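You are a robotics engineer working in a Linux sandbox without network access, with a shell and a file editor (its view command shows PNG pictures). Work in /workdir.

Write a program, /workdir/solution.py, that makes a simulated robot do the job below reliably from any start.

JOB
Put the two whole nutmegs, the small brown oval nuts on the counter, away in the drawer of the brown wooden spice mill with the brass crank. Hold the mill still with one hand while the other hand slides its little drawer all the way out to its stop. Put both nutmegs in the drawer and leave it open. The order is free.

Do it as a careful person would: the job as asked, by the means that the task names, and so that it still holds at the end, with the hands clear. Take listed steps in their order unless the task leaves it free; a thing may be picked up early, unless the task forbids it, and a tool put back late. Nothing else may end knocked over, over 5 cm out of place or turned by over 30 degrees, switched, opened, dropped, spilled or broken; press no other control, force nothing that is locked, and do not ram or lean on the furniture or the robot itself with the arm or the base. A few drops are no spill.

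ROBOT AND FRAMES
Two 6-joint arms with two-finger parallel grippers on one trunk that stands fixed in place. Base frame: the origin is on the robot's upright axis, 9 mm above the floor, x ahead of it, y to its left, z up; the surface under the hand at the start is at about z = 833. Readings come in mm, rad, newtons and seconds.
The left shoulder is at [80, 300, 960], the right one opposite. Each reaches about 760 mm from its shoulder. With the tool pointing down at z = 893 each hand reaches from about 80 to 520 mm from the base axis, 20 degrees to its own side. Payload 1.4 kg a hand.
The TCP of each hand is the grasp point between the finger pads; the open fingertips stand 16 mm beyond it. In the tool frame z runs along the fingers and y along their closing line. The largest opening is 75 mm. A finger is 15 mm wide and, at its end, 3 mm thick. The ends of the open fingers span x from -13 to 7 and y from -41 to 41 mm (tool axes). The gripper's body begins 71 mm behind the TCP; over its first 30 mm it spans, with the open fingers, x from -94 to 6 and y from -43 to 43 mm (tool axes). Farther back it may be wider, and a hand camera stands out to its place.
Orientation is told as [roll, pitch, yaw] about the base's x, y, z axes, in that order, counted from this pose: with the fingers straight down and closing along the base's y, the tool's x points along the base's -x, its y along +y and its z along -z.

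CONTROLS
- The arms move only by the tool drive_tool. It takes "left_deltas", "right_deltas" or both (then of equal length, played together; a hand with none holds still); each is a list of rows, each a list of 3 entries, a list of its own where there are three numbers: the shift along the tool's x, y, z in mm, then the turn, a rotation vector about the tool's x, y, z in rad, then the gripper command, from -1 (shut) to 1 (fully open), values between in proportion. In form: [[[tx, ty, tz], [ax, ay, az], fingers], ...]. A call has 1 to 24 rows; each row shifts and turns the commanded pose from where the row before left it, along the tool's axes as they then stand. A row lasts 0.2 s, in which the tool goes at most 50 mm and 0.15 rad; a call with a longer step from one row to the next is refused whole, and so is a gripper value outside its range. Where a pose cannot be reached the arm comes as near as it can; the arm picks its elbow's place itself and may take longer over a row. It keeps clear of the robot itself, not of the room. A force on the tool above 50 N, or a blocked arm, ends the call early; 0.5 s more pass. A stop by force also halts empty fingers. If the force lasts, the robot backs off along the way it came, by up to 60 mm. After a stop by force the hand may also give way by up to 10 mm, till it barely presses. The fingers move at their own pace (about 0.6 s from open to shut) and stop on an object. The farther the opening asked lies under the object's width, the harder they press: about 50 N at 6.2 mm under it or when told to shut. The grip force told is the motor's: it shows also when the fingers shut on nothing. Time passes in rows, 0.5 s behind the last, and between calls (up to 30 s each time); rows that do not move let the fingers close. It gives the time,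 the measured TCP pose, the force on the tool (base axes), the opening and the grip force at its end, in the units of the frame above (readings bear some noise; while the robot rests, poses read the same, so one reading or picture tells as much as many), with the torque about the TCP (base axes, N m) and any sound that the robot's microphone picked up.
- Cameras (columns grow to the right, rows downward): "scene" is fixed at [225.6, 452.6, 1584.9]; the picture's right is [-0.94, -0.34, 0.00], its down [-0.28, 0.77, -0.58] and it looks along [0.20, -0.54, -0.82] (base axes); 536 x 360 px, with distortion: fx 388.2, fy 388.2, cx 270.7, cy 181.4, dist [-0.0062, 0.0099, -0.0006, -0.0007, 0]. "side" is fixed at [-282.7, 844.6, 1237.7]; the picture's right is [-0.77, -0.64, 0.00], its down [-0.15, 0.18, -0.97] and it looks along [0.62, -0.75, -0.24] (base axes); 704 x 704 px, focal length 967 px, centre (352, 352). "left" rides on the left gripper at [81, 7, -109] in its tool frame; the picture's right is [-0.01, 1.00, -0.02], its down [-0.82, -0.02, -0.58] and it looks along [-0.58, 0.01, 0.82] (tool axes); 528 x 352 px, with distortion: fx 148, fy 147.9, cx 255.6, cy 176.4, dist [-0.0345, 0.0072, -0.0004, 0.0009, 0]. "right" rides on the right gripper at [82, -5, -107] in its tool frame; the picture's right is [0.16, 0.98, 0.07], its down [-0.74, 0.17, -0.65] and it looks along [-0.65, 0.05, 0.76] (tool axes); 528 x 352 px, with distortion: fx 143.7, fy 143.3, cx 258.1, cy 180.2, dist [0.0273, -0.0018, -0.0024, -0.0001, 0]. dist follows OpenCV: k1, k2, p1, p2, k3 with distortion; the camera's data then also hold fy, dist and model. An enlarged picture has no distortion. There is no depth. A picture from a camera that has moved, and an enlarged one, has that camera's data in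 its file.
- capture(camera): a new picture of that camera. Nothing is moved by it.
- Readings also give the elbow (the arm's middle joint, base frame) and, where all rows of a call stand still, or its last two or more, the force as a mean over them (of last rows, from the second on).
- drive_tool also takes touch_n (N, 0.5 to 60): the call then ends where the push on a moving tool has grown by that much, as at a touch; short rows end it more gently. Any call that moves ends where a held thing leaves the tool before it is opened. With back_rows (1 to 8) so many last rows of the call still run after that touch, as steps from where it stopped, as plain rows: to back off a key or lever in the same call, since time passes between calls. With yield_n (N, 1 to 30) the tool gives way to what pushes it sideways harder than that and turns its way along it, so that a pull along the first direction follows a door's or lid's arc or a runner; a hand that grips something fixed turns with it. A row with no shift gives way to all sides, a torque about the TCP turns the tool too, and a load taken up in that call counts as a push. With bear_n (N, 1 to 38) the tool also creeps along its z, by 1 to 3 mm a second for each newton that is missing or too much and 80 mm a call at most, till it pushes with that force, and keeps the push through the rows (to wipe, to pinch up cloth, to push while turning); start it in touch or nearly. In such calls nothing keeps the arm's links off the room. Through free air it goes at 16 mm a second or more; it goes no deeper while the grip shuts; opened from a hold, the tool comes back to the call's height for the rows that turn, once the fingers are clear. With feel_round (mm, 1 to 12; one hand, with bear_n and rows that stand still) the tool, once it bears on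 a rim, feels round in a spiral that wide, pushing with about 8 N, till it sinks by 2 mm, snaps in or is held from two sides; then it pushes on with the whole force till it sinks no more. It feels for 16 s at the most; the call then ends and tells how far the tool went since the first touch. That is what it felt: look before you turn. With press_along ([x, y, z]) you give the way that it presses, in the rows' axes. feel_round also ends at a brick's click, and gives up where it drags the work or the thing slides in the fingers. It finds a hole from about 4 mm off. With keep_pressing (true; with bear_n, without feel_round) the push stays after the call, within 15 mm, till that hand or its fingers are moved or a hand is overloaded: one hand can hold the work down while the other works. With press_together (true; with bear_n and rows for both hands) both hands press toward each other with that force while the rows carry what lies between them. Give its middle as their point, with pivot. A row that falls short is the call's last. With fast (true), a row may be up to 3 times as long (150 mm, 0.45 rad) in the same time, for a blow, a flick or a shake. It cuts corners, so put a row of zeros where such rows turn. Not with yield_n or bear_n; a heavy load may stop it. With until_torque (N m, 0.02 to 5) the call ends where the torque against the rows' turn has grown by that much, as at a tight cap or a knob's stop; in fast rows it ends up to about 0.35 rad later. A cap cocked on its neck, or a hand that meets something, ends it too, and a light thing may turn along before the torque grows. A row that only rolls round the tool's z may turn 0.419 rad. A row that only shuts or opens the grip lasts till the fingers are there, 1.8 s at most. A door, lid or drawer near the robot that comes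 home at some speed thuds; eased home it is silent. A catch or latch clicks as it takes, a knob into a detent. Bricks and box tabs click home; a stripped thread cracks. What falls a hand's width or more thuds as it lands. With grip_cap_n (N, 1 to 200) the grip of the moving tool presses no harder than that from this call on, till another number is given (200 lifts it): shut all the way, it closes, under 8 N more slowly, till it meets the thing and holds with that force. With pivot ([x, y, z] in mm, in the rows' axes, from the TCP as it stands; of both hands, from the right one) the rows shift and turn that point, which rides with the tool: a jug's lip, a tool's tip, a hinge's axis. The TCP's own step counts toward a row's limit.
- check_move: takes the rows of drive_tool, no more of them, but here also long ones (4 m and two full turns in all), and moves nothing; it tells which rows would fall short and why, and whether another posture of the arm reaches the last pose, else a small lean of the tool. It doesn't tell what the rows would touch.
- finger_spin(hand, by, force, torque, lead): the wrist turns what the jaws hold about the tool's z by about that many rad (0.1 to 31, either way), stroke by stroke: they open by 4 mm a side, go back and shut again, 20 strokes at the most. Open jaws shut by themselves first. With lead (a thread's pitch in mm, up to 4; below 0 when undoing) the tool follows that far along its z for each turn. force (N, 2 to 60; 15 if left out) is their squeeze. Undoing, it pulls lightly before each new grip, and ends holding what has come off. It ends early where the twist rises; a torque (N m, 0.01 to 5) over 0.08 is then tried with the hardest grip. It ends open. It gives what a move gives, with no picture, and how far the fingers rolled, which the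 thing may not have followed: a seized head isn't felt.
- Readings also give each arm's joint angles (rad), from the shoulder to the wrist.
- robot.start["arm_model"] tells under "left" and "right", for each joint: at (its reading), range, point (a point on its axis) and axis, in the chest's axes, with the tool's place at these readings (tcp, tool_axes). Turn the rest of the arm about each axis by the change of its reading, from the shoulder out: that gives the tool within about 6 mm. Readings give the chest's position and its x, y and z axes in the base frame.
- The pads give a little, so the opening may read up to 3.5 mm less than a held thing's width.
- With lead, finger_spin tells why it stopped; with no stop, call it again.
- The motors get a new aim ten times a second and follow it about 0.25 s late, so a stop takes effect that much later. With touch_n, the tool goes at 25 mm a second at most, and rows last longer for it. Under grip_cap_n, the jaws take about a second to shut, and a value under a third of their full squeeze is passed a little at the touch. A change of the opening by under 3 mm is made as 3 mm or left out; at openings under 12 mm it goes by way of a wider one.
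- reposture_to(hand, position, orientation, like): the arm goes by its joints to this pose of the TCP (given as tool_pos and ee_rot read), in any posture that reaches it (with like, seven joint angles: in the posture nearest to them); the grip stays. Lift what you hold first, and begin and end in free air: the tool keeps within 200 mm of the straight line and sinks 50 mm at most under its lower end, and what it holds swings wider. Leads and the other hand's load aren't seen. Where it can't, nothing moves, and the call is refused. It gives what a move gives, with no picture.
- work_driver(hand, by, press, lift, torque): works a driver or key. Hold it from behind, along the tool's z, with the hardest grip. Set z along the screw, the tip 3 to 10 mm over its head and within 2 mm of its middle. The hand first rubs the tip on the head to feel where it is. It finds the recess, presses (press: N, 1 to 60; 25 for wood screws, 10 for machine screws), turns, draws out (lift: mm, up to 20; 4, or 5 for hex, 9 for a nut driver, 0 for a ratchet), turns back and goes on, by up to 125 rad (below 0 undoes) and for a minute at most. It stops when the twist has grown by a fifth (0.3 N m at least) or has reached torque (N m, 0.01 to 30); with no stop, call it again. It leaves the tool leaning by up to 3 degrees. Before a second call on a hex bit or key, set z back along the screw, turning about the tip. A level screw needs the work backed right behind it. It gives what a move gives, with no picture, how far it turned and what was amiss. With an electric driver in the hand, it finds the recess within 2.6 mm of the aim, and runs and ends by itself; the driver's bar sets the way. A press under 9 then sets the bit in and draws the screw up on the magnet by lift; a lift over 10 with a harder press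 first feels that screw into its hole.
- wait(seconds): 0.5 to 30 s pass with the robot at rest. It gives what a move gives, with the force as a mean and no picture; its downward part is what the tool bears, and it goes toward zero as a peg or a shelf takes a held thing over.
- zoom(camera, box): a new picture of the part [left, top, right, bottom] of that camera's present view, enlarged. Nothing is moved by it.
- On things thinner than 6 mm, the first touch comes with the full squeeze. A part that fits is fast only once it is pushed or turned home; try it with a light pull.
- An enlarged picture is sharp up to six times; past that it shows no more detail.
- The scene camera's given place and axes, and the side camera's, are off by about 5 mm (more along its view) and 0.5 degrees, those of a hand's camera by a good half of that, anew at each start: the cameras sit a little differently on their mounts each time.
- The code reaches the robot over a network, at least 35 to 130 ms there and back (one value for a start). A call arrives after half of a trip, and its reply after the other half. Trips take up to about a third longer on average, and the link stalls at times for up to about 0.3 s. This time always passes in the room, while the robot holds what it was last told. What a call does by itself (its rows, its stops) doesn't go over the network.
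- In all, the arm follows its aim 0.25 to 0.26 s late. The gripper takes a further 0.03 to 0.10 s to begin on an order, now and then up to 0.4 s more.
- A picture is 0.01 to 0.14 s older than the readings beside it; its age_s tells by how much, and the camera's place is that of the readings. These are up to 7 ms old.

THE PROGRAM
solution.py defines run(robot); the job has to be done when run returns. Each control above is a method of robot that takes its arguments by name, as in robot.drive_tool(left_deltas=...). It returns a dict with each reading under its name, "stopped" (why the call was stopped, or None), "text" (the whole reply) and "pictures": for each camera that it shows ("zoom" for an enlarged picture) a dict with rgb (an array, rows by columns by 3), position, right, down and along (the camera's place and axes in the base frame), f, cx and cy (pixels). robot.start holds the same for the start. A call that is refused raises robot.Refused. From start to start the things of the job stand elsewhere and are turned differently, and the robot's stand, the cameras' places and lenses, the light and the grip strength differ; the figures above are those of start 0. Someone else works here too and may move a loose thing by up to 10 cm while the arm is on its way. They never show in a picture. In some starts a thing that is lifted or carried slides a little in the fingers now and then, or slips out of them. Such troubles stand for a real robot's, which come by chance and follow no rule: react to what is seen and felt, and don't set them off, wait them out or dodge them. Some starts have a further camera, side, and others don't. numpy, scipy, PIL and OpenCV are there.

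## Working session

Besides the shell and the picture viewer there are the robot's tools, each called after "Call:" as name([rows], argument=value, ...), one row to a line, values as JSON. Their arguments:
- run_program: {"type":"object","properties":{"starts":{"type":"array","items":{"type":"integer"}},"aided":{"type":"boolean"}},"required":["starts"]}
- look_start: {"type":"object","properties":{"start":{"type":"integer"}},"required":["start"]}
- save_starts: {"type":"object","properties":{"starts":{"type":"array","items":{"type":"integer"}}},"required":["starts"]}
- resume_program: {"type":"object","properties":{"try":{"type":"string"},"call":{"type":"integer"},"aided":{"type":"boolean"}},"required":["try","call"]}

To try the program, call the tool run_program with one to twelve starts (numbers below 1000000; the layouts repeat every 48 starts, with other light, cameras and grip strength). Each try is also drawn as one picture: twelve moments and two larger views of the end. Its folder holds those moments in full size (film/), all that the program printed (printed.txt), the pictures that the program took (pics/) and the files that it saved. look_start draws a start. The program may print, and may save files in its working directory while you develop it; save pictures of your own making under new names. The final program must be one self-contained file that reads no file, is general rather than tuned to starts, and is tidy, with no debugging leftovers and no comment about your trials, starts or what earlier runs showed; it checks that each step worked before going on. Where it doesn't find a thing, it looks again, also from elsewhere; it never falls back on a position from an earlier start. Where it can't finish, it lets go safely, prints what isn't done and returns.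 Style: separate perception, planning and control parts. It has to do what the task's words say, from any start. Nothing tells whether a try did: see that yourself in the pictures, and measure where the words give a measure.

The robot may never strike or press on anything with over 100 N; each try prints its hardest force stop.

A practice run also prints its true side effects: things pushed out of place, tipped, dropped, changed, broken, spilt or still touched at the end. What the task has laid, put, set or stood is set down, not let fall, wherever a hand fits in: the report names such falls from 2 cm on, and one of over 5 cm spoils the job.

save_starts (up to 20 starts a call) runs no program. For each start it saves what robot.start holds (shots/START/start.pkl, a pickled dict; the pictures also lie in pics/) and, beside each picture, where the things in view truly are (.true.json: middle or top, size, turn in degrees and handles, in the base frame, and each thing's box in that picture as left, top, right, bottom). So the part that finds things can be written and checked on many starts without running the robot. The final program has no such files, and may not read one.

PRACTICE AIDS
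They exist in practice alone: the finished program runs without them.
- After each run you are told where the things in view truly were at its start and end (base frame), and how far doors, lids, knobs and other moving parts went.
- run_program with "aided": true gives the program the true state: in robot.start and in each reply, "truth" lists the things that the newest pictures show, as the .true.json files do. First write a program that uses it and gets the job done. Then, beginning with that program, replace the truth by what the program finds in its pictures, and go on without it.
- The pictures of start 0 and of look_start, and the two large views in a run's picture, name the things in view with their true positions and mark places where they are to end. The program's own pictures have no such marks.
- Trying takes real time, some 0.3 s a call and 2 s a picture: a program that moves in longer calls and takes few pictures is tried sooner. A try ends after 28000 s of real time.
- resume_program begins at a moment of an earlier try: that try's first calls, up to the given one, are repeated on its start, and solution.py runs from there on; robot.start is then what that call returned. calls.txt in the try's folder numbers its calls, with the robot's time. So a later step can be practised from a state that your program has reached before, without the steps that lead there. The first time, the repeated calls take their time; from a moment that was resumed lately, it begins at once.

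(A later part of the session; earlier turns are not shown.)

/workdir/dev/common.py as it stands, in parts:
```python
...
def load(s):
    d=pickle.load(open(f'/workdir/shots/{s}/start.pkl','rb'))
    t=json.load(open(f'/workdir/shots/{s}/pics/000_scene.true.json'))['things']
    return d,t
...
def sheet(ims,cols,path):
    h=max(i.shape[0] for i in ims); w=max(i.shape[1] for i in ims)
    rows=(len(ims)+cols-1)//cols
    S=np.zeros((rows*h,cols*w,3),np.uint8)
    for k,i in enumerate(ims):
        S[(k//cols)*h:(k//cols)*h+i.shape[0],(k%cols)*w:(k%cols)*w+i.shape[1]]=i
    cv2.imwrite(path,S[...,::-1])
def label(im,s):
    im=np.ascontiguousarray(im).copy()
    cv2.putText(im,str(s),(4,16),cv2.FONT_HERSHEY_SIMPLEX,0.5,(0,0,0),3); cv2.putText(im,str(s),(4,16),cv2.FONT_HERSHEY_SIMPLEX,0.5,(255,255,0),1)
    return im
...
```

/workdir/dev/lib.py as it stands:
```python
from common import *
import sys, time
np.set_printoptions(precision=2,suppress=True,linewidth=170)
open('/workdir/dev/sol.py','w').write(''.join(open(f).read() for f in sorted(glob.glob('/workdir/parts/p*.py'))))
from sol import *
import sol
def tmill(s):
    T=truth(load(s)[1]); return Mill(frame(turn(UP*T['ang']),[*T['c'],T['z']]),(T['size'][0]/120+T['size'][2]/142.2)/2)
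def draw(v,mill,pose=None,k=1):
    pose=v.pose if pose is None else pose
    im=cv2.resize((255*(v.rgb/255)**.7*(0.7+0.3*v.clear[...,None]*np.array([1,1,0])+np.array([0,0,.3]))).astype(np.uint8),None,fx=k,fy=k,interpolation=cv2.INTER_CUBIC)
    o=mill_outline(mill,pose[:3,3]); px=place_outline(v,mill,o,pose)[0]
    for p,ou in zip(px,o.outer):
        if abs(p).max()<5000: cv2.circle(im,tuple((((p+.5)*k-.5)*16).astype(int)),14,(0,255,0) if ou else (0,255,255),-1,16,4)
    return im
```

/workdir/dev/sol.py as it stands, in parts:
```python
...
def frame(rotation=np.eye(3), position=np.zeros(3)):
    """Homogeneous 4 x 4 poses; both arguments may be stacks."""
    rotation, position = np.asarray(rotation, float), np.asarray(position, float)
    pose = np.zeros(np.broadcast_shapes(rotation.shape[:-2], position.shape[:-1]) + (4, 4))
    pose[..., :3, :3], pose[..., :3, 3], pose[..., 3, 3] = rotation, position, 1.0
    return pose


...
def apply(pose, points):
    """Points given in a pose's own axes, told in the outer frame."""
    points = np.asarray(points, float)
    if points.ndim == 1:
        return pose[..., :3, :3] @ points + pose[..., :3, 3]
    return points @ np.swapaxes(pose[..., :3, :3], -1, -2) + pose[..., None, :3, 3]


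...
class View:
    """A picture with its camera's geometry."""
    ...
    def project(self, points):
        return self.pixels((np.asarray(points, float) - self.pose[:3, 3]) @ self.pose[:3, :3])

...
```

View /workdir/pics/a.png

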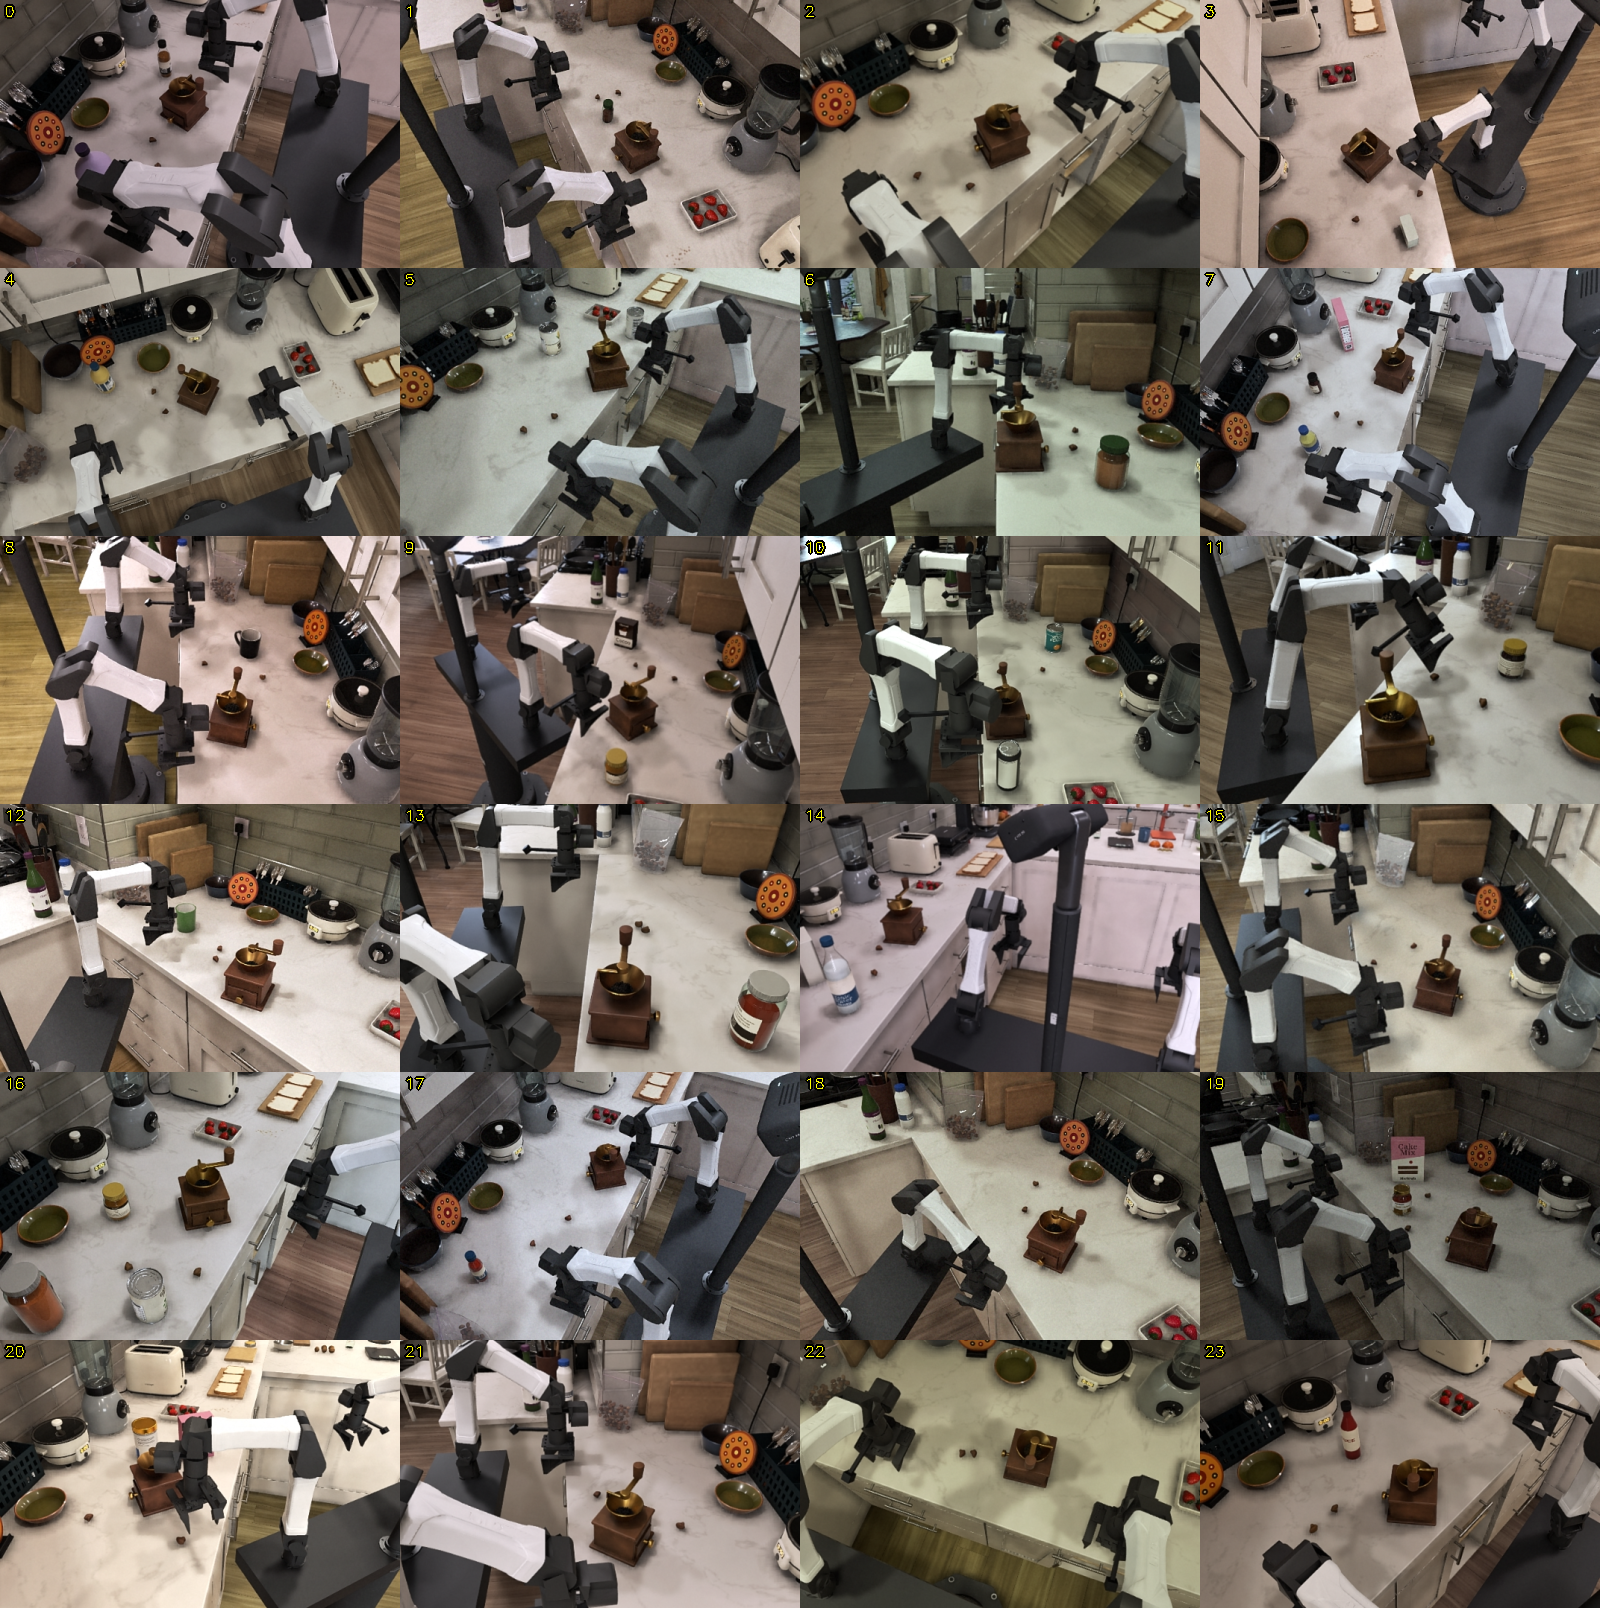

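View /workdir/pics/b.png

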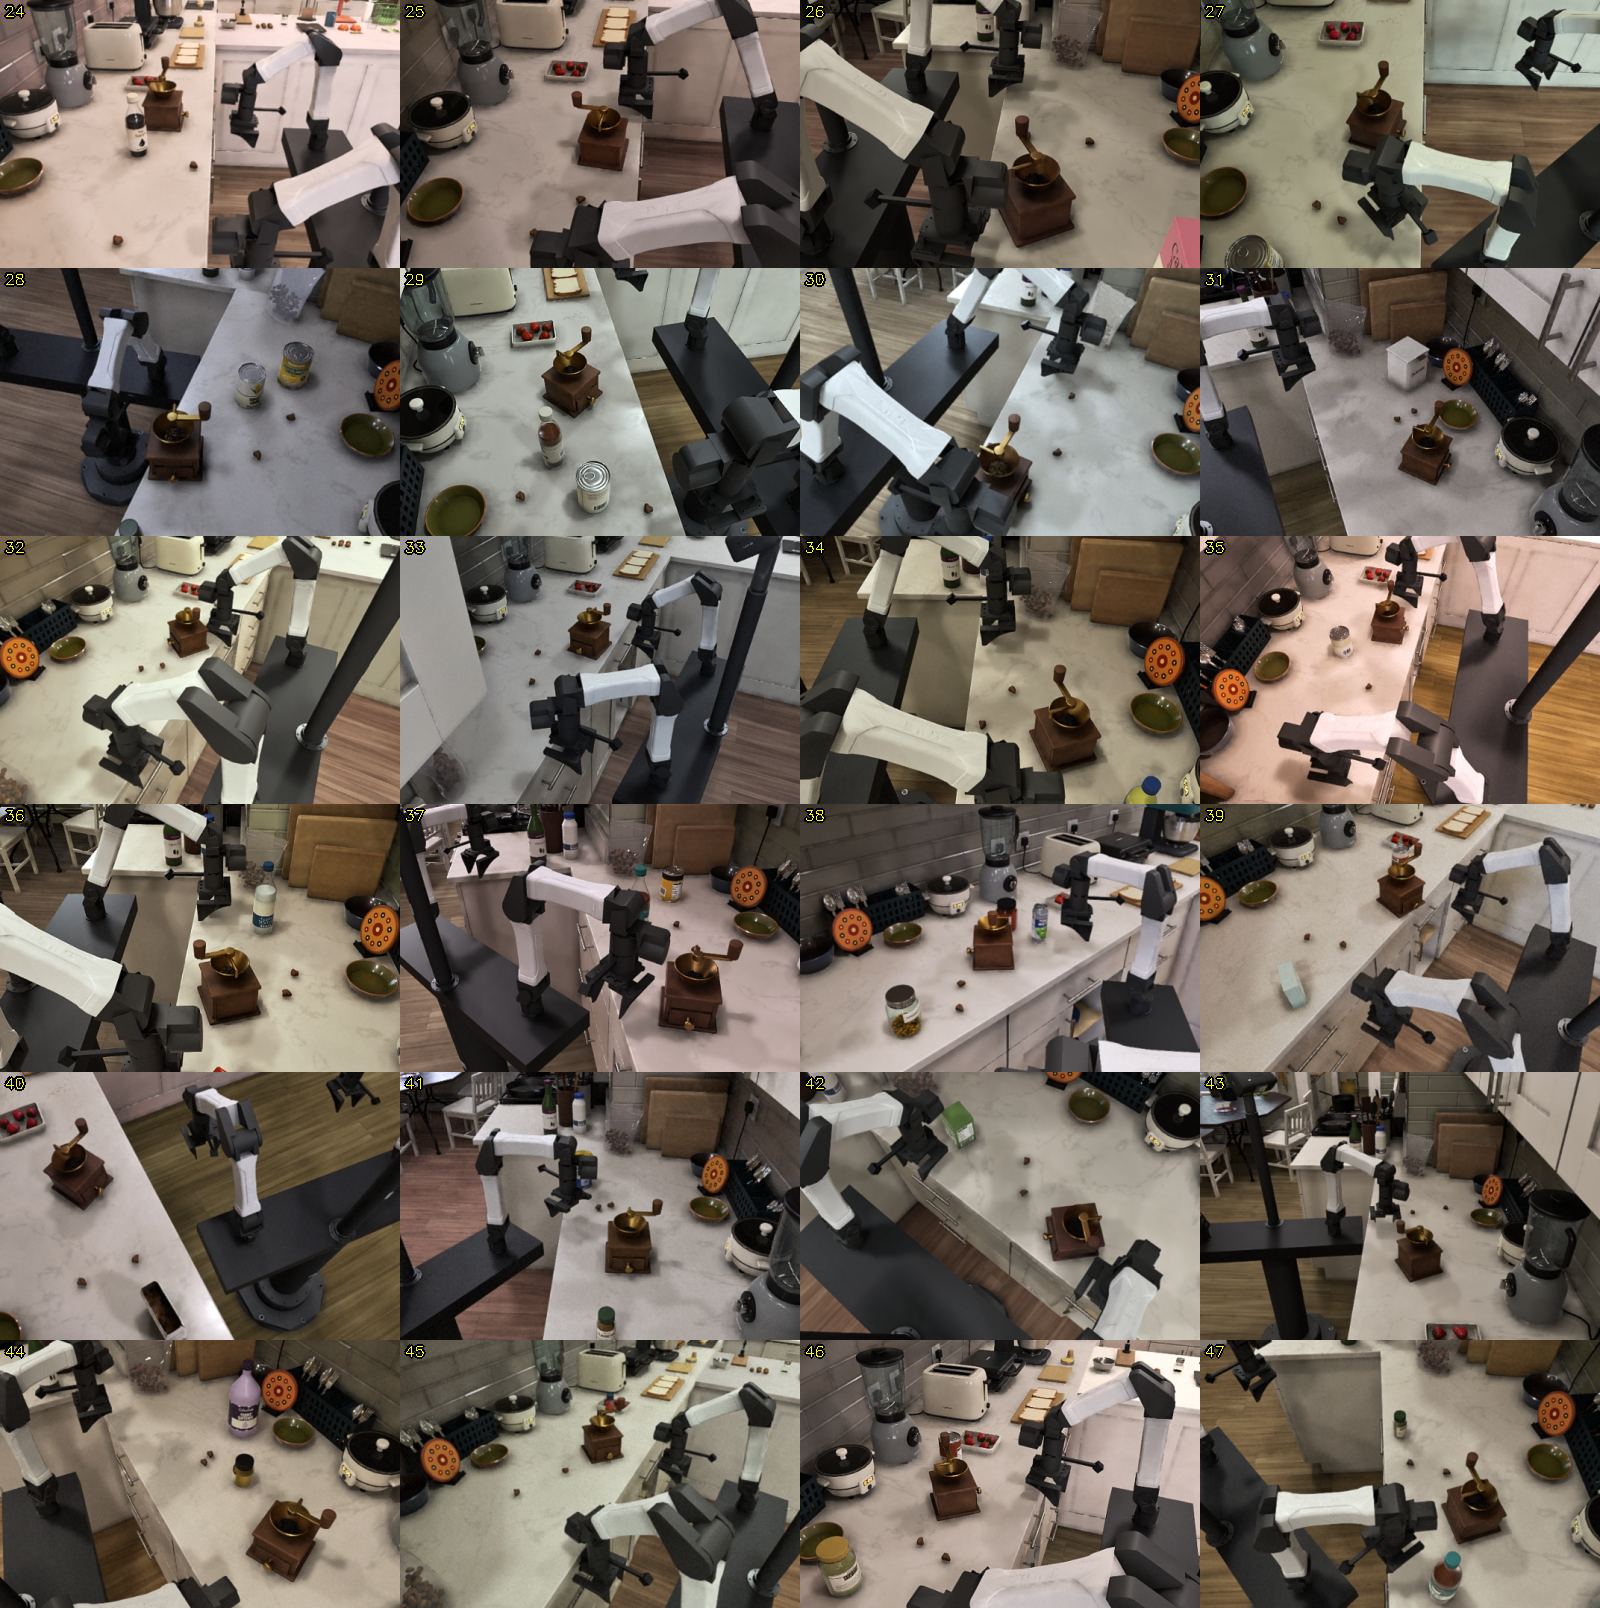

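```bash
cd /workdir/dev && cat > a.py <<'E'
from lib import *
ims=[]
for s,h in ((2,'left'),(4,'right'),(22,'left'),(34,'left')):
    d,t=load(s); v=View(d['pictures'][h])
    T=frame(Rotation.from_euler("xyz", d[h + "_ee_rot"]).as_matrix()*[-1,1,-1], d[h + "_tool_pos"])
    im=d['pictures'][h]['rgb']; ims.append(label(im,s))
    p=v.project(apply(T,[0,0,5])); r=int(v.focal[0]*0.45); x0,y0=int(p[0]-r),int(p[1]-r*2/3); k=528/(2*r)
    c=cv2.resize((255*(im[y0:y0+int(r*4/3),x0:x0+2*r]/255)**.5).astype(np.uint8),None,fx=k,fy=k,interpolation=cv2.INTER_CUBIC)
    for sg in (1,-1):
        for P in ([6,37.5,16],[-6,37.5,16],[-6,41,16],[6,41,16],[-94,37.5,-60],[6,62,-60],[6,37.5,-60],[-20,37.5,0]):
            q=(v.project(apply(T,np.array(P)*[1,sg,1]))-[x0,y0]+.5)*k-.5
            cv2.circle(c,tuple(q.astype(int)),2,(255,0,0),-1)
    ims.append(c)
sheet(ims,2,'../pics/a.png')
E
python3 a.py
```

```text
(no output)
```

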